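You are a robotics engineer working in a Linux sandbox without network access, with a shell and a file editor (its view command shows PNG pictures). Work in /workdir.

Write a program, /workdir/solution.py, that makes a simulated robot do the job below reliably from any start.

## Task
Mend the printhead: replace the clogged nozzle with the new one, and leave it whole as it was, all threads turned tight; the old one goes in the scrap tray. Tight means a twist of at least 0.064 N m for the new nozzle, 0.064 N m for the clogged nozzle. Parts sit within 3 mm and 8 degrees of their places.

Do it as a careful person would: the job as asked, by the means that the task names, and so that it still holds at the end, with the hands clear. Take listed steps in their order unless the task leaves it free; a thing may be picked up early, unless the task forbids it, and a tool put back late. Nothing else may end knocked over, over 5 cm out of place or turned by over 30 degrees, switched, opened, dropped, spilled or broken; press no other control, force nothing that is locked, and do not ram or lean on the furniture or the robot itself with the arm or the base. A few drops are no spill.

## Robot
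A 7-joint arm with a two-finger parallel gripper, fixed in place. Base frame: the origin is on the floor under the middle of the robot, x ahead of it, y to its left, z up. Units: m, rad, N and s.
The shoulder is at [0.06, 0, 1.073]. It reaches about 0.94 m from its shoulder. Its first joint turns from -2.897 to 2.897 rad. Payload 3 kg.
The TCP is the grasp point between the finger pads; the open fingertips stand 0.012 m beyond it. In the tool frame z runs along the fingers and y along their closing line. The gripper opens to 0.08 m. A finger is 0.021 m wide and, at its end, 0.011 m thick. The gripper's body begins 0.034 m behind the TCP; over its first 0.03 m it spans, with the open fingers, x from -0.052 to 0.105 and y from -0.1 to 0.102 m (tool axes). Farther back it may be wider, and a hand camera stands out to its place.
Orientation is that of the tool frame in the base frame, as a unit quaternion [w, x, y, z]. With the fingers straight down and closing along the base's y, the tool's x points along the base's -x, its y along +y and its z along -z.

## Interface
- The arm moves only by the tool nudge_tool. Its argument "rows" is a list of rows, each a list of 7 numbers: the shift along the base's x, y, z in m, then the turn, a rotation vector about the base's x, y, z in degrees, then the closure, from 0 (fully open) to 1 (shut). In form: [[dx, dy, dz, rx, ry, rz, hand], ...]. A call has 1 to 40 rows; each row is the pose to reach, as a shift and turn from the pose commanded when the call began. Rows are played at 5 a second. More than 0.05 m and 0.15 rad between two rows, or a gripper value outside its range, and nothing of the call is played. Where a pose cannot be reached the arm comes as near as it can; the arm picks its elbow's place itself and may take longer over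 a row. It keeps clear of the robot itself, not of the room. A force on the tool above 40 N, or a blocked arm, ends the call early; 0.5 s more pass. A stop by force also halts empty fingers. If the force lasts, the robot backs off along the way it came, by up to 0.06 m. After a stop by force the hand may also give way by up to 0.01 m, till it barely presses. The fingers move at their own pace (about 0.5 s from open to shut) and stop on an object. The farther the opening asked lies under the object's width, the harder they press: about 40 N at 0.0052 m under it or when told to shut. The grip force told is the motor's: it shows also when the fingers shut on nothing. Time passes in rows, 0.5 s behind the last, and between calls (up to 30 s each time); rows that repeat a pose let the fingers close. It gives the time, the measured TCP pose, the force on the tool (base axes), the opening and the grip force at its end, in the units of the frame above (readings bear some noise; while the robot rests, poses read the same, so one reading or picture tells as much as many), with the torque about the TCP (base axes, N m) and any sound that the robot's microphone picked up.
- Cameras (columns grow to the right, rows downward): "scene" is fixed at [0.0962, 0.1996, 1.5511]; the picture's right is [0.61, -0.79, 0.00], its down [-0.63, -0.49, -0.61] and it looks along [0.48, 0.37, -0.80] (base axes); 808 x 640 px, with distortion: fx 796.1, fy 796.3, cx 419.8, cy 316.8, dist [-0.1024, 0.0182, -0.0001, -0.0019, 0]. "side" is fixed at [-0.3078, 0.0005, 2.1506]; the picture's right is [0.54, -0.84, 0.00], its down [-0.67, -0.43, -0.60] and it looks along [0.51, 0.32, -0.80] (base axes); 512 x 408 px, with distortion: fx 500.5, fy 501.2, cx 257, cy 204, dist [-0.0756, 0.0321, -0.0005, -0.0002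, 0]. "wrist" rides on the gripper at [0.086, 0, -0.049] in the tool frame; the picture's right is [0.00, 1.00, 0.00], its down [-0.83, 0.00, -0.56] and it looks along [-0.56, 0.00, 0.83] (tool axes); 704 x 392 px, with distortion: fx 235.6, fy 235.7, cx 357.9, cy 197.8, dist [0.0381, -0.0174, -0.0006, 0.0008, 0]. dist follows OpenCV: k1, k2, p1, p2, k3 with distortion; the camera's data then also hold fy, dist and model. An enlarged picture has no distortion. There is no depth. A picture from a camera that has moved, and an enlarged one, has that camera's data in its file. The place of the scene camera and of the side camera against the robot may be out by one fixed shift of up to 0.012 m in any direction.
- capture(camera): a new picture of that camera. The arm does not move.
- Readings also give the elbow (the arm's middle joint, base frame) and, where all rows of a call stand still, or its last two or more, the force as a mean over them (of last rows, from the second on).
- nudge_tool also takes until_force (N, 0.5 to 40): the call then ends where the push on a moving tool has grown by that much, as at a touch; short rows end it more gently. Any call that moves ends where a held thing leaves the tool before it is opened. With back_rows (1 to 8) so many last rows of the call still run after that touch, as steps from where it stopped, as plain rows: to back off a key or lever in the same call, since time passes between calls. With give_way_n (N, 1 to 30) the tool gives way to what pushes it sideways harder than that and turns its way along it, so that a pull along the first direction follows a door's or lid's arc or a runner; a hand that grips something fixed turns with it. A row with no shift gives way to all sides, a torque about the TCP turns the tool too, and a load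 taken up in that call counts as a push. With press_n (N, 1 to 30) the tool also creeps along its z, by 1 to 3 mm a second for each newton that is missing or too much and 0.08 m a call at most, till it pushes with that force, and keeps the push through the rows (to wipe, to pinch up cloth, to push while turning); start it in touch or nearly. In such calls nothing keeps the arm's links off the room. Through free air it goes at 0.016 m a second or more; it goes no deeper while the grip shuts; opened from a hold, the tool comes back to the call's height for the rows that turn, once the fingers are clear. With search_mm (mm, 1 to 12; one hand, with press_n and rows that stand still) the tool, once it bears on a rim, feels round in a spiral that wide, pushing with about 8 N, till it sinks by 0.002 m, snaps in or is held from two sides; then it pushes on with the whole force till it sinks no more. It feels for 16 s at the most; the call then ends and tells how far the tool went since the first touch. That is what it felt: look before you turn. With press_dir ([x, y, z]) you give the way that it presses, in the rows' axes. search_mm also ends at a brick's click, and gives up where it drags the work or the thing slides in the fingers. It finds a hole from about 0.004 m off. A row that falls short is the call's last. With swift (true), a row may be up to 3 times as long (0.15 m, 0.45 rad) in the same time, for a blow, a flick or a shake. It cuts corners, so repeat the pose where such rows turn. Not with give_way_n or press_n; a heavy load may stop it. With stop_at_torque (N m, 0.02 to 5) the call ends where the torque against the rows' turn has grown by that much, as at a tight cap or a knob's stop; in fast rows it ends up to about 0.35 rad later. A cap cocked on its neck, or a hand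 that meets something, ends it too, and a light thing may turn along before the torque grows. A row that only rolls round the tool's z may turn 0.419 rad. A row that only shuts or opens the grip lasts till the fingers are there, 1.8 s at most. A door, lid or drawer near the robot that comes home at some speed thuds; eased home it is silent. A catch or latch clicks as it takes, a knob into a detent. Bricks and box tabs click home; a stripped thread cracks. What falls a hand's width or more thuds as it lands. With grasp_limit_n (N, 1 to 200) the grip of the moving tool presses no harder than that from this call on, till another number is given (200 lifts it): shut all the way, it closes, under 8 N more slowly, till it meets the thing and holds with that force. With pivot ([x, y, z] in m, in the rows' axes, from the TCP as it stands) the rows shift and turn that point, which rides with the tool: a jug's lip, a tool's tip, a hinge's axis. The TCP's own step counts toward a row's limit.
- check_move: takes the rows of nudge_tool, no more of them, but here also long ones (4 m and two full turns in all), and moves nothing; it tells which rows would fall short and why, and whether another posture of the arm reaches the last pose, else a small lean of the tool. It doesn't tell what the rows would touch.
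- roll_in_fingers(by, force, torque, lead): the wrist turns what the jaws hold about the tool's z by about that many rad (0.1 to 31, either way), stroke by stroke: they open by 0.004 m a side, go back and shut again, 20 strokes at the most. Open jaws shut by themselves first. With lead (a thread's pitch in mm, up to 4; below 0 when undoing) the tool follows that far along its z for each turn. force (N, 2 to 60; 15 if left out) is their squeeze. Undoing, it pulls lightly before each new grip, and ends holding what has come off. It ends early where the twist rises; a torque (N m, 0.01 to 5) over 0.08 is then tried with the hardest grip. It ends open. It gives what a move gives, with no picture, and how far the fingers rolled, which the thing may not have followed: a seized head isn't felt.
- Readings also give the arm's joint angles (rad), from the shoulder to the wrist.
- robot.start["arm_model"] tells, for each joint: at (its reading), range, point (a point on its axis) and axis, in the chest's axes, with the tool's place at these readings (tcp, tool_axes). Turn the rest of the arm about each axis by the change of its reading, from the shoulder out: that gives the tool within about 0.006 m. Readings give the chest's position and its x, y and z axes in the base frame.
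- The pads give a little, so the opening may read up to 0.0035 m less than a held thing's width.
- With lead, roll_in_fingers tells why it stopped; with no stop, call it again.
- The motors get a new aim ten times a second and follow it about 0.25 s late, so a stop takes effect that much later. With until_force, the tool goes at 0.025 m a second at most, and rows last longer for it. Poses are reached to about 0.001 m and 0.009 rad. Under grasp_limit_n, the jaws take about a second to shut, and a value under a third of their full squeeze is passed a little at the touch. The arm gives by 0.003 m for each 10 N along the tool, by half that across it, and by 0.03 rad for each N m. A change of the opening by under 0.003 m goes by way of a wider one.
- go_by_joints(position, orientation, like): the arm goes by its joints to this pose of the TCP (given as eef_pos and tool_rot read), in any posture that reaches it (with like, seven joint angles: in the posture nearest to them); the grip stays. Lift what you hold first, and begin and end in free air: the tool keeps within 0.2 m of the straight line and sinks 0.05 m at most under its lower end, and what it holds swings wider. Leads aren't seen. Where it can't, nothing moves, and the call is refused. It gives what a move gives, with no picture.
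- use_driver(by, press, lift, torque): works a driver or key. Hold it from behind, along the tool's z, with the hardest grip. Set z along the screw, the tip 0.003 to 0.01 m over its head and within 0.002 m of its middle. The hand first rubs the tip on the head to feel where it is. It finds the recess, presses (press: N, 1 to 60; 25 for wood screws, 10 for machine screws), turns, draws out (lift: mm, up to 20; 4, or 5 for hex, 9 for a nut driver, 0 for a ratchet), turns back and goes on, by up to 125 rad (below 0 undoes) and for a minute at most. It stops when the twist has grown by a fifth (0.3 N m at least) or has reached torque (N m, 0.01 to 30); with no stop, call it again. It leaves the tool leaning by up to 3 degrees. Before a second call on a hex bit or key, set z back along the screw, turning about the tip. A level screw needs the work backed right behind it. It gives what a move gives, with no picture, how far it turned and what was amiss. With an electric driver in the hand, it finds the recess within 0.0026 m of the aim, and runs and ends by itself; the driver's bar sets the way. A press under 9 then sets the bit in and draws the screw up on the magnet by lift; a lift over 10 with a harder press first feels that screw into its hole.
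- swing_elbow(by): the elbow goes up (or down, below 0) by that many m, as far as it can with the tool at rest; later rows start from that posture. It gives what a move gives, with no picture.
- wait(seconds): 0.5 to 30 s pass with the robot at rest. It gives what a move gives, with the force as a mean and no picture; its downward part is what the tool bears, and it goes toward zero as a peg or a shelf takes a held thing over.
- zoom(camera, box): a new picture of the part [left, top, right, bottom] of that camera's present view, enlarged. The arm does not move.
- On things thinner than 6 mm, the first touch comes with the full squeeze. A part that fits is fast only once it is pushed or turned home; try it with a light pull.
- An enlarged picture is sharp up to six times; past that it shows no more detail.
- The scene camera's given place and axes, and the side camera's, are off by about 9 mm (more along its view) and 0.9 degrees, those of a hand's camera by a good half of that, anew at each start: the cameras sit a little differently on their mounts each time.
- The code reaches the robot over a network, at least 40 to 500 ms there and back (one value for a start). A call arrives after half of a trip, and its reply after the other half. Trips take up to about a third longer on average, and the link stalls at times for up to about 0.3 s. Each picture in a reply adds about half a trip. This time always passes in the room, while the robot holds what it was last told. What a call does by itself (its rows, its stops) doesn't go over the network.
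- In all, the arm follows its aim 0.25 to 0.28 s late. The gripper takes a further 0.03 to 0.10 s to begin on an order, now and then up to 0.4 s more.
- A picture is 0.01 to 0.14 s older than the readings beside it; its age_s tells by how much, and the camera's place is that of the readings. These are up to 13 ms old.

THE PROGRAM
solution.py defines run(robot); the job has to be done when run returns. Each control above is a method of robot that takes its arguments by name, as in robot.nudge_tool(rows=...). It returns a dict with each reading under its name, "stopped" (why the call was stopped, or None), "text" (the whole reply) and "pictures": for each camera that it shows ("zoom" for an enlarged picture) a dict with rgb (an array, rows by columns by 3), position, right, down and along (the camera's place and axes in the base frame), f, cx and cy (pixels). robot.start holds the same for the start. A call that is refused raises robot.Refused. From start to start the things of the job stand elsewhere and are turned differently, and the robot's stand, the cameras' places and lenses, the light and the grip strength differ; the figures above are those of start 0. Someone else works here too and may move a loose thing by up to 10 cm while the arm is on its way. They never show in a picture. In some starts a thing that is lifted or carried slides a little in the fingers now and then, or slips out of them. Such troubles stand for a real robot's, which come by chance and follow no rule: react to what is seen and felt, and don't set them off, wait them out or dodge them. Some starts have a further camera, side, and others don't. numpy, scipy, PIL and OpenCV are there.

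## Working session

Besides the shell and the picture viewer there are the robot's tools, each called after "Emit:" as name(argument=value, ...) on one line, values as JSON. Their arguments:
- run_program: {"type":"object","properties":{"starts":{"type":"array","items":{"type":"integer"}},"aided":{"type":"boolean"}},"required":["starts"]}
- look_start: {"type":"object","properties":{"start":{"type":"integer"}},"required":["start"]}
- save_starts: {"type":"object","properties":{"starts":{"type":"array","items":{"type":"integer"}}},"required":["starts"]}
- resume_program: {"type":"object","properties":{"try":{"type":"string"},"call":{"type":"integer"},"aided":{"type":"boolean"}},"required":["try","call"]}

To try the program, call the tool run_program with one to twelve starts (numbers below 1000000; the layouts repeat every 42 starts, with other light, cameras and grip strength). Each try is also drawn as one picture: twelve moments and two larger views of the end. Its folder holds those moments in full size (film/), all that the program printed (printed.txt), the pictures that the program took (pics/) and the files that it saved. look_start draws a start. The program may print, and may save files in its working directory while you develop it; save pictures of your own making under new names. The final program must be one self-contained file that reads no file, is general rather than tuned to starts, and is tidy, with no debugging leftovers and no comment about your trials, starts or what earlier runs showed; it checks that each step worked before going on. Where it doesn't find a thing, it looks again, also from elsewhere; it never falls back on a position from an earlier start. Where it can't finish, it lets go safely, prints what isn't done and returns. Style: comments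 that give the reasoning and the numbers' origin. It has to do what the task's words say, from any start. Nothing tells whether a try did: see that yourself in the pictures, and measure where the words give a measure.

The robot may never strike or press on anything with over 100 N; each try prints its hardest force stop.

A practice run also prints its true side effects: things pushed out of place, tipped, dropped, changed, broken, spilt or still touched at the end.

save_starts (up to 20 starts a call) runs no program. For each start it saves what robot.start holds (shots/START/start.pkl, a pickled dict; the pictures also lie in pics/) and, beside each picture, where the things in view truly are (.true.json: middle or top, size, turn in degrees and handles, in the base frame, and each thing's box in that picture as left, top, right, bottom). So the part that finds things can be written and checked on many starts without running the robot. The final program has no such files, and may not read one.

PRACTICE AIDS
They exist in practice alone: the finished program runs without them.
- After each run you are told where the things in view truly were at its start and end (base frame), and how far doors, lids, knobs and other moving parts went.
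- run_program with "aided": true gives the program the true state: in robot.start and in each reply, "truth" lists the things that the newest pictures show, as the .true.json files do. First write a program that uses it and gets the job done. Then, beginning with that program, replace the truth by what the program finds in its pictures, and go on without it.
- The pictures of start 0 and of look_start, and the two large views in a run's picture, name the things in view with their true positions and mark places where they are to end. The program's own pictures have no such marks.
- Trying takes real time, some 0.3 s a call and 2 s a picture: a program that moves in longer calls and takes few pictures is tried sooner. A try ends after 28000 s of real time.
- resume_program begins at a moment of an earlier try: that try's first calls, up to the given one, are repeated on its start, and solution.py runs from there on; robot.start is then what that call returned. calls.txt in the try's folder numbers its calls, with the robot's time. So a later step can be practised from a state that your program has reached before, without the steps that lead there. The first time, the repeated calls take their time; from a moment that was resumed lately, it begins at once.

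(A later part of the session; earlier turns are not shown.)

Emit:
run_program(starts=[0,2,3,5,6,10,14,15,16,17,23,25], aided=true)

```text
start 0: the program ran to its end; ended at 42 s after 28 calls; force stops 0; side effects: none; picture: runs/012_start0/film.png
truly, at the start (base frame, m): new nozzle middle [0.529, 0.484, 0.76], turned -152.0 degrees; heater cover middle [0.48, 0.556, 0.818], turned 0.0 degrees; clogged nozzle middle [0.48, 0.556, 0.821], turned 0.0 degrees; scrap tray top [0.357, 0.529, 0.744], turned -175.0 degrees; desk lamp middle [0.68, -0.24, 1.128], turned -70.0 degrees
truly, at the end (base frame, m): new nozzle middle [0.529, 0.484, 0.76], turned -152.0 degrees; heater cover middle [0.48, 0.556, 0.818], turned 0.0 degrees; clogged nozzle middle [0.48, 0.556, 0.821], turned 0.0 degrees; scrap tray top [0.357, 0.529, 0.744], turned -175.0 degrees; scrap tray middle [0.357, 0.529, 0.751], turned -175.0 degrees; leaflet middle [0.585, 0.74, 0.873], turned -9.0 degrees; nozzle block middle [0.314, 0.629, 0.753], turned -12.0 degrees; long finger link middle [0.167, 0.524, 0.795], turned to 85.0 degrees (shut 0.0, open 95.0); printed long finger middle [0.167, 0.547, 0.78], turned 0.0 degrees; long finger tip middle [0.169, 0.499, 0.777], turned to 85.0 degrees (shut 0.0, open 95.0); ring finger link middle [0.119, 0.548, 0.814], turned to 0.0 degrees (shut 0.0, open 95.0); ring finger tip middle [0.114, 0.548, 0.852], turned to 0.0 degrees (shut 0.0, open 95.0); printed ring finger middle [0.121, 0.548, 0.78], turned 0.0 degrees; thumb tip middle [0.075, 0.548, 0.82], turned to 0.0 degrees (shut 0.0, open 95.0); printed thumb middle [0.075, 0.548, 0.78], turned 0.0 degrees; finger holder middle [0.075, 0.556, 0.758], turned 0.0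 degrees
truly, parts that move: long finger link turns from 0 (shut) to 95 (open) degrees: 85 at the start, 85 to 85 on the way, 85 at the end; ring finger tip turns from 0 (shut) to 95 (open) degrees: 0 at the start, 0 to 0 on the way, 0 at the end; long finger tip turns from 0 (shut) to 95 (open) degrees: 85 at the start, 85 to 85 on the way, 85 at the end; ring finger link turns from 0 (shut) to 95 (open) degrees: 0 at the start, 0 to 0 on the way, 0 at the end; thumb tip turns from 0 (shut) to 95 (open) degrees: 0 at the start, 0 to 0 on the way, 0 at the end; index finger tip turns from 0 (shut) to 95 (open) degrees: 0 at the start, 0 to 0 on the way, 0 at the end
survey [-0.2  1.   0.7] [0.1  0.05 0.15] [0.616, 0.133, 0.319, 2.016, -0.047, 0.998, 0.031] 0.203 None
survey [ 0.1  0.  -0.2] [0.1  0.05 0.15] [0.665, 0.141, 0.358, 2.011, -0.058, 0.998, 0.122] 0.202 None
survey [-0.1  0.9 -1.3] [0.1  0.05 0.15] [0.627, 0.257, 0.321, 1.857, -0.091, 1.04, 0.059] 0.165 None
survey [-0.9  0.2 -0.5] [0.1  0.05 0.15] [0.553, 0.136, 0.295, 2.014, -0.045, 0.997, -0.056] 0.202 None
cal [-0.5 -0.4 -1.4] [0.1  0.05 0.15] [0.668, 0.501, 0.293, 1.719, -0.169, 0.946, 0.101] 0.135 None
cal [ 0.5 -0.5 -0.3] [ 0.02  0.11 -0.08] [0.874, 0.616, 0.056, 1.695, -0.04, 0.831, 1.332] 0.13 None
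cal [ 0.3 -0.   0. ] [ 0.05 -0.15  0.12] [0.478, 0.691, 0.52, 1.684, -0.428, 0.878, -1.059] 0.13 None
cal [-0.5  0.9  0.8] [ 0.09  0.07 -0.08] [0.342, 0.557, 0.56, 1.986, -0.78, 0.311, -1.541] 0.209 None
cal [ 0.4  0.4 -0.3] [ 0.09  0.02 -0.1 ] [0.785, 0.557, 0.119, 1.986, -0.248, 0.169, 0.187] 0.197 None
cal [ 0.1  0.3 -0.1] [-0.1  -0.05  0.04] [0.789, 0.707, 0.162, 1.592, -0.14, 0.855, 0.082] 0.11 None

start 2: the program ran to its end; ended at 33 s after 28 calls; force stops 0; side effects: none; picture: runs/012_start2/film.png
truly, at the start (base frame, m): new nozzle middle [0.402, 0.504, 0.76], turned -37.0 degrees; heater cover middle [0.63, 0.556, 0.818], turned 0.0 degrees; clogged nozzle middle [0.63, 0.556, 0.821], turned 0.0 degrees; scrap tray top [0.533, 0.639, 0.744], turned 6.0 degrees; ring finger tip middle [0.264, 0.548, 0.852], turned to 0.0 degrees (shut 0.0, open 95.0); long finger tip middle [0.319, 0.499, 0.777], turned to 85.0 degrees (shut 0.0, open 95.0); long finger link middle [0.317, 0.524, 0.795], turned to 85.0 degrees (shut 0.0, open 95.0); ring finger link middle [0.269, 0.548, 0.814], turned to 0.0 degrees (shut 0.0, open 95.0); nozzle block middle [0.557, 0.456, 0.753], turned 10.0 degrees; printed long finger middle [0.317, 0.547, 0.78], turned 0.0 degrees; index finger tip middle [0.191, 0.548, 0.85], turned to 0.0 degrees (shut 0.0, open 95.0); thumb tip middle [0.225, 0.548, 0.82], turned to 0.0 degrees (shut 0.0, open 95.0); printed ring finger middle [0.271, 0.548, 0.78], turned 0.0 degrees; index finger link middle [0.183, 0.548, 0.814], turned to 0.0 degrees (shut 0.0, open 95.0); printed thumb middle [0.225, 0.548, 0.78], turned 0.0 degrees
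truly, at the end (base frame, m): new nozzle middle [0.402, 0.504, 0.76], turned -37.0 degrees; heater cover middle [0.63, 0.556, 0.818], turned 0.0 degrees; clogged nozzle middle [0.63, 0.556, 0.821], turned 0.0 degrees; scrap tray top [0.533, 0.639, 0.744], turned 6.0 degrees; nozzle block middle [0.557, 0.456, 0.753], turned 10.0 degrees; scrap tray middle [0.533, 0.639, 0.751], turned 6.0 degrees; leaflet middle [0.609, 0.817, 0.873], turned -1.0 degrees; long finger link middle [0.317, 0.524, 0.795], turned to 85.0 degrees (shut 0.0, open 95.0); printed long finger middle [0.317, 0.547, 0.78], turned 0.0 degrees; long finger tip middle [0.319, 0.499, 0.777], turned to 85.0 degrees (shut 0.0, open 95.0); ring finger link middle [0.269, 0.548, 0.814], turned to 0.0 degrees (shut 0.0, open 95.0); ring finger tip middle [0.264, 0.548, 0.852], turned to 0.0 degrees (shut 0.0, open 95.0); printed ring finger middle [0.271, 0.548, 0.78], turned 0.0 degrees; thumb tip middle [0.225, 0.548, 0.82], turned to 0.0 degrees (shut 0.0, open 95.0); printed thumb middle [0.225, 0.548, 0.78], turned 0.0 degrees; finger holder middle [0.225, 0.556, 0.758], turned 0.0 degrees
truly, parts that move: ring finger tip turns from 0 (shut) to 95 (open) degrees: 0 at the start, 0 to 0 on the way, 0 at the end; long finger tip turns from 0 (shut) to 95 (open) degrees: 85 at the start, 85 to 85 on the way, 85 at the end; long finger link turns from 0 (shut) to 95 (open) degrees: 85 at the start, 85 to 85 on the way, 85 at the end; ring finger link turns from 0 (shut) to 95 (open) degrees: 0 at the start, 0 to 0 on the way, 0 at the end; index finger tip turns from 0 (shut) to 95 (open) degrees: 0 at the start, 0 to 0 on the way, 0 at the end; thumb tip turns from 0 (shut) to 95 (open) degrees: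 0 at the start, 0 to 0 on the way, 0 at the end; index finger link turns from 0 (shut) to 95 (open) degrees: 0 at the start, 0 to 0 on the way, 0 at the end
survey [-0.8  0.1 -0.8] [-0.09  0.21  0.12] [0.714, 0.428, 0.072, 1.587, -0.031, 1.131, 0.017] 0.108 None
survey [-0.2 -0.   0.1] [-0.09  0.21  0.12] [0.768, 0.436, 0.094, 1.573, -0.042, 1.138, 0.098] 0.106 None
survey [-1.   0.7 -0.2] [-0.09  0.21  0.12] [0.717, 0.571, 0.077, 1.36, -0.044, 1.216, 0.023] 0.069 None
survey [ 1.1  0.3 -0.3] [-0.09  0.21  0.12] [0.644, 0.44, 0.065, 1.567, -0.03, 1.138, -0.059] 0.105 None
cal [-0.2  0.7 -1.9] [-0.09  0.21  0.12] [0.728, 0.853, 0.075, 1.1, -0.059, 1.194, 0.024] 0.035 None
cal [-1.4 -0.2  0.4] [0.   0.   0.11] [0.876, 0.974, -0.169, 1.068, 0.157, 1.11, 1.244] 0.032 None
cal [ 0.9 -0.1 -0.2] [-0.02 -0.26 -0.11] [0.62, 0.991, 0.262, 1.054, -0.248, 1.121, -1.208] 0.031 None
cal [-0.6  0.5 -0.1] [-0.03 -0.16  0.14] [0.454, 0.763, 0.367, 1.573, -0.501, 0.442, -1.785] 0.11 None
cal [ 0.4 -1.  -1.5] [0.13 0.1  0.05] [0.813, 0.803, -0.045, 1.532, 0.082, 0.372, -0.052] 0.099 None
cal [-0.7 -0.7 -0.5] [ 0.09 -0.21  0.02] [0.801, 1.114, -0.056, 0.846, 0.052, 1.178, -0.017] 0.012 None

start 3: the program ran to its end; ended at 49 s after 28 calls; force stops 0; side effects: none; picture: runs/012_start3/film.png
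truly, at the start (base frame, m): new nozzle middle [0.503, 0.566, 0.76], turned -35.0 degrees; heater cover middle [0.58, 0.606, 0.818], turned 0.0 degrees; scrap tray top [0.464, 0.677, 0.744], turned 177.0 degrees
truly, at the end (base frame, m): new nozzle middle [0.503, 0.566, 0.76], turned -35.0 degrees; heater cover middle [0.58, 0.606, 0.818], turned 0.0 degrees; clogged nozzle middle [0.58, 0.606, 0.821], turned 0.0 degrees; scrap tray top [0.464, 0.677, 0.744], turned 177.0 degrees; scrap tray middle [0.464, 0.677, 0.751], turned 177.0 degrees; nozzle block middle [0.362, 0.651, 0.753], turned -1.0 degrees; leaflet middle [0.696, 0.87, 0.873], turned 6.0 degrees; long finger link middle [0.267, 0.574, 0.795], turned to 85.0 degrees (shut 0.0, open 95.0); printed long finger middle [0.267, 0.597, 0.78], turned 0.0 degrees; long finger tip middle [0.269, 0.549, 0.777], turned to 85.0 degrees (shut 0.0, open 95.0); ring finger link middle [0.219, 0.598, 0.814], turned to 0.0 degrees (shut 0.0, open 95.0); ring finger tip middle [0.214, 0.598, 0.852], turned to 0.0 degrees (shut 0.0, open 95.0); printed ring finger middle [0.221, 0.598, 0.78], turned 0.0 degrees; thumb tip middle [0.175, 0.598, 0.82], turned to 0.0 degrees (shut 0.0, open 95.0); printed thumb middle [0.175, 0.598, 0.78], turned 0.0 degrees; finger holder middle [0.175, 0.606, 0.758], turned 0.0 degrees
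truly, parts that move: long finger link turns from 0 (shut) to 95 (open) degrees: 85 at the start, 85 to 85 on the way, 85 at the end; ring finger tip turns from 0 (shut) to 95 (open) degrees: 0 at the start, 0 to 0 on the way, 0 at the end; long finger tip turns from 0 (shut) to 95 (open) degrees: 85 at the start, 85 to 85 on the way, 85 at the end; ring finger link turns from 0 (shut) to 95 (open) degrees: 0 at the start, 0 to 0 on the way, 0 at the end; thumb tip turns from 0 (shut) to 95 (open) degrees: 0 at the start, 0 to 0 on the way, 0 at the end; index finger tip turns from 0 (shut) to 95 (open) degrees: 0 at the start, 0 to 0 on the way, 0 at the end; index finger link turns from 0 (shut) to 95 (open) degrees: 0 at the start, 0 to 0 on the way, 0 at the end
survey [ 0.8  0.2 -0.8] [ 0.16  0.2  -0.08] [0.525, 0.468, 0.407, 1.569, -0.194, 1.145, 0.113] 0.106 None
survey [-0.2 -2.1  0.2] [ 0.16  0.2  -0.08] [0.585, 0.468, 0.424, 1.571, -0.202, 1.147, 0.192] 0.106 None
survey [ 0.7 -1.8  0.3] [ 0.16  0.2  -0.08] [0.576, 0.606, 0.387, 1.347, -0.227, 1.232, 0.117] 0.068 None
survey [ 1.3 -1.2  0.7] [ 0.16  0.2  -0.08] [0.468, 0.468, 0.387, 1.562, -0.185, 1.15, 0.033] 0.104 None
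cal [1.3 1.9 0.9] [ 0.16  0.2  -0.08] [0.663, 0.895, 0.339, 1.059, -0.276, 1.229, 0.113] 0.031 None
cal [ 1.   0.2 -0.5] [-0.19 -0.31 -0.13] [0.799, 0.993, 0.106, 1.03, -0.105, 1.122, 1.354] 0.028 None
cal [-0.5  0.2  0.2] [-0.21 -0.15 -0.06] [0.592, 1.045, 0.485, 1.025, -0.457, 1.168, -1.129] 0.028 None
cal [-0.4  1.1  0.2] [-0.06  0.12  0.06] [0.361, 0.848, 0.609, 1.527, -0.787, 0.538, -1.642] 0.107 None
cal [-0.2 -0.1 -0.1] [ 0.11 -0.15  0.18] [0.679, 0.822, 0.209, 1.513, -0.319, 0.393, 0.192] 0.097 None
cal [-0.1  0.   1. ] [ 0.05 -0.1  -0.08] [0.756, 1.154, 0.236, 0.787, -0.229, 1.218, 0.072] 0.009 None

start 5: the program ran to its end; ended at 44 s after 28 calls; force stops 0; side effects: none; picture: runs/012_start5/film.png
truly, at the start (base frame, m): new nozzle middle [0.383, 0.646, 0.748], turned -163.0 degrees; heater cover middle [0.48, 0.556, 0.818], turned 0.0 degrees; clogged nozzle middle [0.48, 0.556, 0.821], turned 0.0 degrees; scrap tray top [0.576, 0.489, 0.744], turned 99.0 degrees; index finger tip middle [0.041, 0.548, 0.85], turned to 0.0 degrees (shut 0.0, open 95.0); ring finger tip middle [0.114, 0.548, 0.852], turned to 0.0 degrees (shut 0.0, open 95.0); thumb tip middle [0.075, 0.548, 0.82], turned to 0.0 degrees (shut 0.0, open 95.0); index finger link middle [0.033, 0.548, 0.814], turned to 0.0 degrees (shut 0.0, open 95.0); ring finger link middle [0.118, 0.548, 0.814], turned to 0.0 degrees (shut 0.0, open 95.0); little finger link middle [-0.017, 0.53, 0.795], turned to 85.0 degrees (shut 0.0, open 95.0); little finger tip middle [-0.016, 0.511, 0.782], turned to 85.0 degrees (shut 0.0, open 95.0); long finger link middle [0.167, 0.524, 0.795], turned to 85.0 degrees (shut 0.0, open 95.0); printed thumb middle [0.075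, 0.548, 0.78], turned 0.0 degrees; printed index finger middle [0.029, 0.548, 0.78], turned 0.0 degrees; printed ring finger middle [0.121, 0.548, 0.78], turned 0.0 degrees; printed little finger middle [-0.017, 0.547, 0.78], turned 0.0 degrees
truly, at the end (base frame, m): new nozzle middle [0.383, 0.646, 0.748], turned -163.0 degrees; heater cover middle [0.48, 0.556, 0.818], turned 0.0 degrees; clogged nozzle middle [0.48, 0.556, 0.821], turned 0.0 degrees; scrap tray top [0.576, 0.489, 0.744], turned 99.0 degrees; scrap tray middle [0.576, 0.489, 0.751], turned 99.0 degrees; nozzle block middle [0.356, 0.576, 0.753], turned -37.0 degrees; leaflet middle [0.516, 0.842, 0.873], turned 1.0 degrees; long finger link middle [0.167, 0.524, 0.795], turned to 85.0 degrees (shut 0.0, open 95.0); printed long finger middle [0.167, 0.547, 0.78], turned 0.0 degrees; long finger tip middle [0.169, 0.499, 0.777], turned to 85.0 degrees (shut 0.0, open 95.0); ring finger link middle [0.118, 0.548, 0.814], turned to 0.0 degrees (shut 0.0, open 95.0); ring finger tip middle [0.114, 0.548, 0.852], turned to 0.0 degrees (shut 0.0, open 95.0); printed ring finger middle [0.121, 0.548, 0.78], turned 0.0 degrees; thumb tip middle [0.075, 0.548, 0.82], turned to 0.0 degrees (shut 0.0, open 95.0); printed thumb middle [0.075, 0.548, 0.78], turned 0.0 degrees; finger holder middle [0.075, 0.556, 0.758], turned 0.0 degrees
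truly, parts that move: index finger tip turns from 0 (shut) to 95 (open) degrees: 0 at the start, 0 to 0 on the way, 0 at the end; ring finger tip turns from 0 (shut) to 95 (open) degrees: 0 at the start, 0 to 0 on the way, 0 at the end; thumb tip turns from 0 (shut) to 95 (open) degrees: 0 at the start, 0 to 0 on the way, 0 at the end; index finger link turns from 0 (shut) to 95 (open) degrees: 0 at the start, 0 to 0 on the way, 0 at the end; ring finger link turns from 0 (shut) to 95 (open) degrees: 0 at the start, 0 to 0 on the way, 0 at the end; little finger link turns from 0 (shut) to 95 (open) degrees: 85 at the start, 85 to 85 on the way, 85 at the end; little finger tip turns from 0 (shut) to 95 (open) degrees: 85 at the start, 85 to 85 on the way, 85 at the end; long finger link turns from 0 (shut) to 95 (open) degrees: 85 at the start, 85 to 85 on the way, 85 at the end
survey [-0.7  0.3 -0.2] [-0.1  -0.05  0.04] [0.876, 0.126, 0.051, 2.019, -0.009, 0.997, 0.007] 0.203 None
survey [-0.2 -0.3 -0.2] [-0.1  -0.05 -0.06] [0.92, 0.131, 0.093, 2.012, -0.016, 0.998, 0.098] 0.202 None
survey [ 0.  -0.1 -0.3] [-0.1  -0.05 -0.06] [0.922, 0.243, 0.003, 1.861, -0.003, 1.038, 0.002] 0.165 None
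survey [ 0.  -0.  -0.4] [-0.1  -0.05  0.04] [0.86, 0.133, -0.024, 2.011, 0.002, 0.998, -0.089] 0.201 None
cal [ 0.6 -0.7 -0.3] [-0.1  -0.05  0.04] [0.908, 0.483, 0.017, 1.719, -0.012, 0.939, 0.007] 0.134 None
cal [ 0.6 -0.2 -0.1] [0.07 0.34 0.05] [1.1, 0.628, -0.204, 1.691, 0.166, 0.841, 1.206] 0.129 None
cal [-0.2 -0.  -0.6] [-0.1  -0.21 -0.24] [0.691, 0.635, 0.269, 1.693, -0.218, 0.843, -1.173] 0.13 None
cal [ 0.3 -0.   0.1] [-0.17 -0.03 -0.01] [0.557, 0.499, 0.34, 2.016, -0.511, 0.246, -1.723] 0.209 None
cal [ 0.5 -0.4 -0.3] [0.16 0.02 0.17] [0.991, 0.552, -0.058, 1.993, 0.138, 0.162, -0.108] 0.198 None
cal [ 0.   0.3 -0.5] [ 0.05 -0.1   0.04] [1.033, 0.703, -0.129, 1.593, 0.112, 0.85, -0.065] 0.11 None

start 6: the program ran to its end; ended at 38 s after 28 calls; force stops 0; side effects: none; picture: runs/012_start6/film.png
truly, at the start (base frame, m): new nozzle middle [0.47, 0.66, 0.76], turned -134.0 degrees; heater cover middle [0.48, 0.556, 0.818], turned 0.0 degrees; clogged nozzle middle [0.48, 0.556, 0.821], turned 0.0 degrees; scrap tray top [0.326, 0.681, 0.744], turned 19.0 degrees; ring finger tip middle [0.114, 0.548, 0.852], turned to 0.0 degrees (shut 0.0, open 95.0); index finger tip middle [0.041, 0.548, 0.85], turned to 0.0 degrees (shut 0.0, open 95.0); thumb tip middle [0.075, 0.548, 0.82], turned to 0.0 degrees (shut 0.0, open 95.0); ring finger link middle [0.119, 0.548, 0.814], turned to 0.0 degrees (shut 0.0, open 95.0); index finger link middle [0.033, 0.548, 0.814], turned to 0.0 degrees (shut 0.0, open 95.0); long finger link middle [0.167, 0.524, 0.795], turned to 85.0 degrees (shut 0.0, open 95.0); long finger tip middle [0.169, 0.499, 0.777], turned to 85.0 degrees (shut 0.0, open 95.0); printed ring finger middle [0.121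, 0.548, 0.78], turned 0.0 degrees; printed thumb middle [0.075, 0.548, 0.78], turned 0.0 degrees; printed long finger middle [0.167, 0.547, 0.78], turned 0.0 degrees; little finger link middle [-0.017, 0.53, 0.795], turned to 85.0 degrees (shut 0.0, open 95.0); printed index finger middle [0.029, 0.548, 0.78], turned 0.0 degrees
truly, at the end (base frame, m): new nozzle middle [0.47, 0.66, 0.76], turned -134.0 degrees; heater cover middle [0.48, 0.556, 0.818], turned 0.0 degrees; clogged nozzle middle [0.48, 0.556, 0.821], turned 0.0 degrees; scrap tray top [0.326, 0.681, 0.744], turned 19.0 degrees; nozzle block middle [0.385, 0.513, 0.753], turned -37.0 degrees; scrap tray middle [0.326, 0.681, 0.751], turned 19.0 degrees; leaflet middle [0.54, 0.865, 0.873], turned -1.0 degrees; long finger link middle [0.167, 0.524, 0.795], turned to 85.0 degrees (shut 0.0, open 95.0); printed long finger middle [0.167, 0.547, 0.78], turned 0.0 degrees; long finger tip middle [0.169, 0.499, 0.777], turned to 85.0 degrees (shut 0.0, open 95.0); ring finger link middle [0.119, 0.548, 0.814], turned to 0.0 degrees (shut 0.0, open 95.0); ring finger tip middle [0.114, 0.548, 0.852], turned to 0.0 degrees (shut 0.0, open 95.0); printed ring finger middle [0.121, 0.548, 0.78], turned 0.0 degrees; thumb tip middle [0.075, 0.548, 0.82], turned to 0.0 degrees (shut 0.0, open 95.0); printed thumb middle [0.075, 0.548, 0.78], turned 0.0 degrees; finger holder middle [0.075, 0.556, 0.758], turned 0.0 degrees
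truly, parts that move: ring finger tip turns from 0 (shut) to 95 (open) degrees: 0 at the start, 0 to 0 on the way, 0 at the end; index finger tip turns from 0 (shut) to 95 (open) degrees: 0 at the start, 0 to 0 on the way, 0 at the end; thumb tip turns from 0 (shut) to 95 (open) degrees: 0 at the start, 0 to 0 on the way, 0 at the end; ring finger link turns from 0 (shut) to 95 (open) degrees: 0 at the start, 0 to 0 on the way, 0 at the end; index finger link turns from 0 (shut) to 95 (open) degrees: 0 at the start, 0 to 0 on the way, 0 at the end; long finger link turns from 0 (shut) to 95 (open) degrees: 85 at the start, 85 to 85 on the way, 85 at the end; long finger tip turns from 0 (shut) to 95 (open) degrees: 85 at the start, 85 to 85 on the way, 85 at the end; little finger link turns from 0 (shut) to 95 (open) degrees: 85 at the start, 85 to 85 on the way, 85 at the end
survey [-1.4 -0.5 -1. ] [-0.2   0.15  0.15] [1.03, 0.126, -0.106, 2.021, 0.016, 1.0, -0.012] 0.204 None
survey [-2.1  0.7 -0.6] [-0.2   0.15  0.15] [1.073, 0.134, -0.061, 2.009, 0.01, 1.004, 0.08] 0.201 None
survey [-0.1  0.1 -0.2] [-0.2   0.15  0.15] [1.063, 0.248, -0.15, 1.854, 0.042, 1.047, -0.03] 0.164 None
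survey [-0.1  0.1  0. ] [-0.2   0.15  0.15] [1.007, 0.136, -0.176, 2.007, 0.028, 1.005, -0.108] 0.2 None
cal [-0.4 -1.5 -0.6] [0.   0.   0.04] [1.025, 0.482, -0.115, 1.724, 0.068, 0.939, -0.044] 0.136 None
cal [-1.1 -0.  -0.1] [-0.07  0.25  0.17] [1.204, 0.642, -0.321, 1.691, 0.258, 0.852, 1.152] 0.13 None
cal [-0.1 -0.1  0.5] [-0.05 -0.1  -0.14] [0.805, 0.62, 0.138, 1.696, -0.11, 0.836, -1.239] 0.13 None
cal [ 0.3 -0.8  0.6] [-0.03 -0.03 -0.11] [0.665, 0.478, 0.236, 2.03, -0.365, 0.222, -1.827] 0.21 None
cal [-0.2 -0.5 -0.1] [-0.23 -0.15 -0.07] [1.126, 0.56, -0.178, 1.984, 0.342, 0.18, -0.253] 0.198 None
cal [-0.7 -0.5  0.1] [-0.05 -0.15 -0.06] [1.14, 0.714, -0.257, 1.595, 0.22, 0.86, -0.126] 0.111 None

start 10: the program ran to its end; ended at 39 s after 28 calls; force stops 0; side effects: none; picture: runs/012_start10/film.png
truly, at the start (base frame, m): new nozzle middle [0.585, 0.163, 0.76], turned -70.0 degrees; heater cover middle [0.803, 0.054, 0.818], turned -45.0 degrees; scrap tray top [0.876, 0.152, 0.744], turned -48.0 degrees
truly, at the end (base frame, m): new nozzle middle [0.585, 0.163, 0.76], turned -70.0 degrees; heater cover middle [0.803, 0.054, 0.818], turned -45.0 degrees; clogged nozzle middle [0.803, 0.054, 0.821], turned -45.0 degrees; scrap tray top [0.876, 0.152, 0.744], turned -48.0 degrees; scrap tray middle [0.876, 0.152, 0.751], turned -48.0 degrees; nozzle block middle [0.694, 0.172, 0.753], turned -78.0 degrees; leaflet middle [1.008, 0.26, 0.873], turned -48.0 degrees; long finger link middle [0.559, 0.253, 0.795], turned to 85.0 degrees (shut 0.0, open 95.0); printed long finger middle [0.576, 0.269, 0.78], turned -45.0 degrees; long finger tip middle [0.543, 0.234, 0.777], turned to 85.0 degrees (shut 0.0, open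 95.0); ring finger link middle [0.542, 0.304, 0.814], turned to 0.0 degrees (shut 0.0, open 95.0); ring finger tip middle [0.539, 0.307, 0.852], turned to 0.0 degrees (shut 0.0, open 95.0); printed ring finger middle [0.544, 0.302, 0.78], turned -45.0 degrees; thumb tip middle [0.511, 0.334, 0.82], turned to 0.0 degrees (shut 0.0, open 95.0); printed thumb middle [0.511, 0.334, 0.78], turned -45.0 degrees; finger holder middle [0.517, 0.34, 0.758], turned -45.0 degrees
truly, parts that move: long finger link turns from 0 (shut) to 95 (open) degrees: 85 at the start, 85 to 85 on the way, 85 at the end; ring finger tip turns from 0 (shut) to 95 (open) degrees: 0 at the start, 0 to 0 on the way, 0 at the end; long finger tip turns from 0 (shut) to 95 (open) degrees: 85 at the start, 85 to 85 on the way, 85 at the end; ring finger link turns from 0 (shut) to 95 (open) degrees: 0 at the start, 0 to 0 on the way, 0 at the end; thumb tip turns from 0 (shut) to 95 (open) degrees: 0 at the start, 0 to 0 on the way, 0 at the end; index finger tip turns from 0 (shut) to 95 (open) degrees: 0 at the start, 0 to 0 on the way, 0 at the end; index finger link turns from 0 (shut) to 95 (open) degrees: 0 at the start, 0 to 0 on the way, 0 at the end
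survey [-2.1 -0.8  0.9] [-0.12  0.22  0.09] [0.185, 0.262, -0.122, 1.829, 0.033, 1.056, -0.026] 0.158 None
survey [-1.3  0.4 -0.4] [-0.12  0.22  0.09] [0.236, 0.272, -0.089, 1.819, 0.026, 1.056, 0.061] 0.156 None
survey [-0.3  1.  -1.1] [-0.12  0.22  0.09] [0.169, 0.394, -0.112, 1.642, 0.045, 1.112, -0.028] 0.119 None
survey [-1.1 -0.3 -0.2] [0.  0.  0.2] [0.119, 0.271, -0.14, 1.822, 0.042, 1.052, -0.11] 0.157 None
cal [-2.  -2.2  0.3] [0.  0.  0.2] [0.148, 0.63, -0.099, 1.478, 0.068, 1.037, -0.042] 0.089 None
cal [-0.9 -1.2 -0.7] [0.29 0.21 0.22] [0.298, 0.787, -0.298, 1.435, 0.262, 0.962, 1.164] 0.082 None
cal [ 0.3  0.3 -0.2] [ 0.07 -0.09  0.04] [-0.044, 0.77, 0.152, 1.436, -0.127, 0.944, -1.243] 0.082 None
cal [0.  0.1 0.1] [-0.28  0.11 -0.29] [-0.173, 0.599, 0.244, 1.826, -0.374, 0.312, -1.831] 0.161 None
cal [ 0.6 -1.4  0.4] [-0.1  -0.21  0.05] [0.225, 0.67, -0.15, 1.78, 0.269, 0.264, -0.19] 0.15 None
cal [-0.5 -1.  -0.3] [ 0.   -0.11 -0.03] [0.215, 0.866, -0.199, 1.312, 0.182, 0.979, -0.091] 0.063 None

start 14: the program ran to its end; ended at 34 s after 28 calls; force stops 0; side effects: none; picture: runs/012_start14/film.png
truly, at the start (base frame, m): new nozzle middle [0.376, 0.612, 0.76], turned 34.0 degrees; heater cover middle [0.28, 0.506, 0.818], turned 0.0 degrees; scrap tray top [0.139, 0.597, 0.744], turned -13.0 degrees; ring finger tip middle [-0.086, 0.498, 0.852], turned to 0.0 degrees (shut 0.0, open 95.0); index finger tip middle [-0.159, 0.498, 0.85], turned to 0.0 degrees (shut 0.0, open 95.0); thumb tip middle [-0.125, 0.498, 0.82], turned to 0.0 degrees (shut 0.0, open 95.0); ring finger link middle [-0.082, 0.498, 0.814], turned to 0.0 degrees (shut 0.0, open 95.0); index finger link middle [-0.167, 0.498, 0.814], turned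 to 0.0 degrees (shut 0.0, open 95.0); long finger link middle [-0.033, 0.474, 0.795], turned to 85.0 degrees (shut 0.0, open 95.0); printed ring finger middle [-0.079, 0.498, 0.78], turned 0.0 degrees; printed thumb middle [-0.125, 0.498, 0.78], turned 0.0 degrees; long finger tip middle [-0.031, 0.449, 0.777], turned to 85.0 degrees (shut 0.0, open 95.0); printed long finger middle [-0.033, 0.497, 0.78], turned 0.0 degrees; printed index finger middle [-0.171, 0.498, 0.78], turned 0.0 degrees; little finger link middle [-0.217, 0.48, 0.795], turned to 85.0 degrees (shut 0.0, open 95.0); little finger tip middle [-0.216, 0.461, 0.782], turned to 85.0 degrees (shut 0.0, open 95.0)
truly, at the end (base frame, m): new nozzle middle [0.376, 0.612, 0.76], turned 34.0 degrees; heater cover middle [0.28, 0.506, 0.818], turned 0.0 degrees; clogged nozzle middle [0.28, 0.506, 0.821], turned 0.0 degrees; scrap tray top [0.139, 0.597, 0.744], turned -13.0 degrees; nozzle block middle [0.254, 0.593, 0.753], turned 2.0 degrees; scrap tray middle [0.139, 0.597, 0.751], turned -13.0 degrees; leaflet middle [0.342, 0.767, 0.873], turned 0.0 degrees; long finger link middle [-0.033, 0.474, 0.795], turned to 85.0 degrees (shut 0.0, open 95.0); printed long finger middle [-0.033, 0.497, 0.78], turned 0.0 degrees; long finger tip middle [-0.031, 0.449, 0.777], turned to 85.0 degrees (shut 0.0, open 95.0); ring finger link middle [-0.082, 0.498, 0.814], turned to 0.0 degrees (shut 0.0, open 95.0); ring finger tip middle [-0.086, 0.498, 0.852], turned to 0.0 degrees (shut 0.0, open 95.0); printed ring finger middle [-0.079, 0.498, 0.78], turned 0.0 degrees; thumb tip middle [-0.125, 0.498, 0.82], turned to 0.0 degrees (shut 0.0, open 95.0); printed thumb middle [-0.125, 0.498, 0.78], turned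 0.0 degrees; finger holder middle [-0.125, 0.506, 0.758], turned 0.0 degrees
truly, parts that move: ring finger tip turns from 0 (shut) to 95 (open) degrees: 0 at the start, 0 to 0 on the way, 0 at the end; index finger tip turns from 0 (shut) to 95 (open) degrees: 0 at the start, 0 to 0 on the way, 0 at the end; thumb tip turns from 0 (shut) to 95 (open) degrees: 0 at the start, 0 to 0 on the way, 0 at the end; ring finger link turns from 0 (shut) to 95 (open) degrees: 0 at the start, 0 to 0 on the way, 0 at the end; index finger link turns from 0 (shut) to 95 (open) degrees: 0 at the start, 0 to 0 on the way, 0 at the end; long finger link turns from 0 (shut) to 95 (open) degrees: 85 at the start, 85 to 85 on the way, 85 at the end; long finger tip turns from 0 (shut) to 95 (open) degrees: 85 at the start, 85 to 85 on the way, 85 at the end; little finger link turns from 0 (shut) to 95 (open) degrees: 85 at the start, 85 to 85 on the way, 85 at the end
survey [ 0.2 -0.1  0.4] [-0.06  0.1  -0.07] [1.26, -0.3, -0.098, 2.505, -0.037, 0.937, 0.028] 0.338 None
survey [-0.2 -0.3  0.1] [-0.06  0.1  -0.01] [1.299, -0.288, -0.023, 2.496, -0.007, 0.935, 0.122] 0.335 None
survey [ 0.2  0.8 -1.6] [-0.06  0.1  -0.07] [1.241, -0.173, -0.079, 2.381, -0.017, 0.934, 0.014] 0.301 None
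survey [0.3 0.2 0.4] [-0.06  0.1  -0.07] [1.23, -0.291, -0.182, 2.494, -0.065, 0.937, -0.065] 0.335 None
cal [ 0.7 -0.3  0.8] [-0.06  0.1  -0.07] [1.272, 0.094, -0.113, 2.297, 0.016, 0.754, -0.012] 0.277 None
cal [-0.   0.1  1.1] [0.01 0.11 0.12] [1.407, 0.265, -0.241, 2.286, 0.115, 0.6, 1.225] 0.275 None
cal [ 0.5 -0.2 -0.2] [-0.04 -0.11  0.07] [1.031, 0.262, 0.126, 2.288, -0.059, 0.593, -1.271] 0.275 None
cal [ 0.3 -0.4  0.1] [0.05 0.13 0.22] [0.922, 0.157, 0.187, 2.553, -0.272, -0.002, -1.887] 0.354 None
cal [-0.1  0.9  0.6] [-0.01 -0.15  0.07] [1.353, 0.267, -0.089, 2.484, 0.569, -0.047, -0.464] 0.341 None
cal [ 0.1 -0.1  0.1] [ 0.06 -0.1  -0.01] [1.597, 0.372, -0.426, 2.213, 0.264, 0.604, -0.183] 0.256 None

start 15: the program ran to its end; ended at 44 s after 28 calls; force stops 0; side effects: none; picture: runs/012_start15/film.png
truly, at the start (base frame, m): new nozzle middle [0.88, 0.037, 0.76], turned 147.0 degrees; heater cover middle [0.803, 0.124, 0.818], turned -45.0 degrees; scrap tray top [0.765, 0.249, 0.744], turned -68.0 degrees; nozzle block middle [0.65, 0.149, 0.753], turned -16.0 degrees
truly, at the end (base frame, m): new nozzle middle [0.88, 0.037, 0.76], turned 147.0 degrees; heater cover middle [0.803, 0.124, 0.818], turned -45.0 degrees; clogged nozzle middle [0.803, 0.124, 0.821], turned -45.0 degrees; scrap tray top [0.765, 0.249, 0.744], turned -68.0 degrees; scrap tray middle [0.765, 0.249, 0.751], turned -68.0 degrees; nozzle block middle [0.65, 0.149, 0.753], turned -16.0 degrees; leaflet middle [1.062, 0.295, 0.873], turned -46.0 degrees; long finger link middle [0.559, 0.323, 0.795], turned to 85.0 degrees (shut 0.0, open 95.0); printed long finger middle [0.576, 0.34, 0.78], turned -45.0 degrees; long finger tip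 middle [0.543, 0.304, 0.777], turned to 85.0 degrees (shut 0.0, open 95.0); ring finger link middle [0.542, 0.374, 0.814], turned to 0.0 degrees (shut 0.0, open 95.0); ring finger tip middle [0.539, 0.378, 0.852], turned to 0.0 degrees (shut 0.0, open 95.0); printed ring finger middle [0.544, 0.373, 0.78], turned -45.0 degrees; thumb tip middle [0.511, 0.405, 0.82], turned to 0.0 degrees (shut 0.0, open 95.0); printed thumb middle [0.511, 0.405, 0.78], turned -45.0 degrees; finger holder middle [0.517, 0.411, 0.758], turned -45.0 degrees
truly, parts that move: long finger link turns from 0 (shut) to 95 (open) degrees: 85 at the start, 85 to 85 on the way, 85 at the end; long finger tip turns from 0 (shut) to 95 (open) degrees: 85 at the start, 85 to 85 on the way, 85 at the end; ring finger tip turns from 0 (shut) to 95 (open) degrees: 0 at the start, 0 to 0 on the way, 0 at the end; ring finger link turns from 0 (shut) to 95 (open) degrees: 0 at the start, 0 to 0 on the way, 0 at the end; thumb tip turns from 0 (shut) to 95 (open) degrees: 0 at the start, 0 to 0 on the way, 0 at the end; index finger tip turns from 0 (shut) to 95 (open) degrees: 0 at the start, 0 to 0 on the way, 0 at the end; index finger link turns from 0 (shut) to 95 (open) degrees: 0 at the start, 0 to 0 on the way, 0 at the end
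survey [-0.1  0.1 -0.9] [0.23 0.02 0.28] [0.428, 0.304, -0.291, 1.789, 0.101, 1.065, -0.07] 0.15 None
survey [-1.3  0.8  0.8] [0.22 0.13 0.28] [0.478, 0.302, -0.258, 1.782, 0.091, 1.068, 0.019] 0.148 None
survey [-0.8 -0.6 -0.1] [0.23 0.02 0.28] [0.393, 0.428, -0.272, 1.604, 0.127, 1.129, -0.08] 0.112 None
survey [-0.9  0.1  1.1] [0.22 0.13 0.28] [0.354, 0.307, -0.298, 1.78, 0.105, 1.072, -0.15] 0.148 None
cal [-0.9 -0.6  0.6] [0.23 0.02 0.28] [0.367, 0.679, -0.267, 1.419, 0.194, 1.07, -0.106] 0.079 None
cal [-0.3 -0.2 -0.3] [0.12 0.19 0.02] [0.487, 0.848, -0.44, 1.372, 0.391, 1.011, 1.11] 0.073 None
cal [-0.6 -0.5  0.5] [-0.25 -0.07 -0.07] [0.173, 0.789, -0.009, 1.391, 0.005, 0.962, -1.309] 0.074 None
cal [0.2 0.2 0.3] [-0.04  0.26 -0.03] [0.037, 0.607, 0.129, 1.796, -0.188, 0.316, -1.963] 0.152 None
cal [-0.2 -0.7 -0.3] [-0.14  0.07  0.13] [0.419, 0.707, -0.258, 1.733, 0.431, 0.307, -0.295] 0.141 None
cal [ 0.1 -0.8 -0.5] [ 0.01 -0.11  0.17] [0.382, 0.918, -0.319, 1.248, 0.298, 1.019, -0.141] 0.054 None

start 16: the program ran to its end; ended at 34 s after 28 calls; force stops 0; side effects: none; picture: runs/012_start16/film.png
truly, at the start (base frame, m): new nozzle middle [0.518, 0.521, 0.768], turned 128.0 degrees; heater cover middle [0.48, 0.506, 0.818], turned 0.0 degrees; clogged nozzle middle [0.48, 0.506, 0.821], turned 0.0 degrees; scrap tray top [0.384, 0.586, 0.744], turned -6.0 degrees; ring finger tip middle [0.114, 0.498, 0.852], turned to 0.0 degrees (shut 0.0, open 95.0); index finger tip middle [0.041, 0.498, 0.85], turned to 0.0 degrees (shut 0.0, open 95.0); thumb tip middle [0.075, 0.498, 0.82], turned to 0.0 degrees (shut 0.0, open 95.0); ring finger link middle [0.119, 0.498, 0.814], turned to 0.0 degrees (shut 0.0, open 95.0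); index finger link middle [0.033, 0.498, 0.814], turned to 0.0 degrees (shut 0.0, open 95.0); long finger link middle [0.167, 0.474, 0.795], turned to 85.0 degrees (shut 0.0, open 95.0); printed ring finger middle [0.121, 0.498, 0.78], turned 0.0 degrees; printed long finger middle [0.167, 0.497, 0.78], turned 0.0 degrees; printed thumb middle [0.075, 0.498, 0.78], turned 0.0 degrees; long finger tip middle [0.169, 0.449, 0.777], turned to 85.0 degrees (shut 0.0, open 95.0); printed index finger middle [0.029, 0.498, 0.78], turned 0.0 degrees; little finger link middle [-0.017, 0.48, 0.795], turned to 85.0 degrees (shut 0.0, open 95.0)
truly, at the end (base frame, m): new nozzle middle [0.518, 0.521, 0.768], turned 128.0 degrees; heater cover middle [0.48, 0.506, 0.818], turned 0.0 degrees; clogged nozzle middle [0.48, 0.506, 0.821], turned 0.0 degrees; scrap tray top [0.384, 0.586, 0.744], turned -6.0 degrees; scrap tray middle [0.384, 0.586, 0.751], turned -6.0 degrees; nozzle block middle [0.316, 0.443, 0.753], turned -6.0 degrees; leaflet middle [0.494, 0.794, 0.873], turned 2.0 degrees; long finger link middle [0.167, 0.474, 0.795], turned to 85.0 degrees (shut 0.0, open 95.0); printed long finger middle [0.167, 0.497, 0.78], turned 0.0 degrees; long finger tip middle [0.169, 0.449, 0.777], turned to 85.0 degrees (shut 0.0, open 95.0); ring finger link middle [0.119, 0.498, 0.814], turned to 0.0 degrees (shut 0.0, open 95.0); ring finger tip middle [0.114, 0.498, 0.852], turned to 0.0 degrees (shut 0.0, open 95.0); printed ring finger middle [0.121, 0.498, 0.78], turned 0.0 degrees; thumb tip middle [0.075, 0.498, 0.82], turned to 0.0 degrees (shut 0.0, open 95.0); printed thumb middle [0.075, 0.498, 0.78], turned 0.0 degrees; finger holder middle [0.075, 0.506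, 0.758], turned 0.0 degrees
truly, parts that move: ring finger tip turns from 0 (shut) to 95 (open) degrees: 0 at the start, 0 to 0 on the way, 0 at the end; index finger tip turns from 0 (shut) to 95 (open) degrees: 0 at the start, 0 to 0 on the way, 0 at the end; thumb tip turns from 0 (shut) to 95 (open) degrees: 0 at the start, 0 to 0 on the way, 0 at the end; ring finger link turns from 0 (shut) to 95 (open) degrees: 0 at the start, 0 to 0 on the way, 0 at the end; index finger link turns from 0 (shut) to 95 (open) degrees: 0 at the start, 0 to 0 on the way, 0 at the end; long finger link turns from 0 (shut) to 95 (open) degrees: 85 at the start, 85 to 85 on the way, 85 at the end; long finger tip turns from 0 (shut) to 95 (open) degrees: 85 at the start, 85 to 85 on the way, 85 at the end; little finger link turns from 0 (shut) to 95 (open) degrees: 85 at the start, 85 to 85 on the way, 85 at the end
survey [-0.5  0.3 -1. ] [0.16 0.2  0.  ] [1.068, 0.016, -0.19, 2.164, 0.009, 0.963, -0.005] 0.241 None
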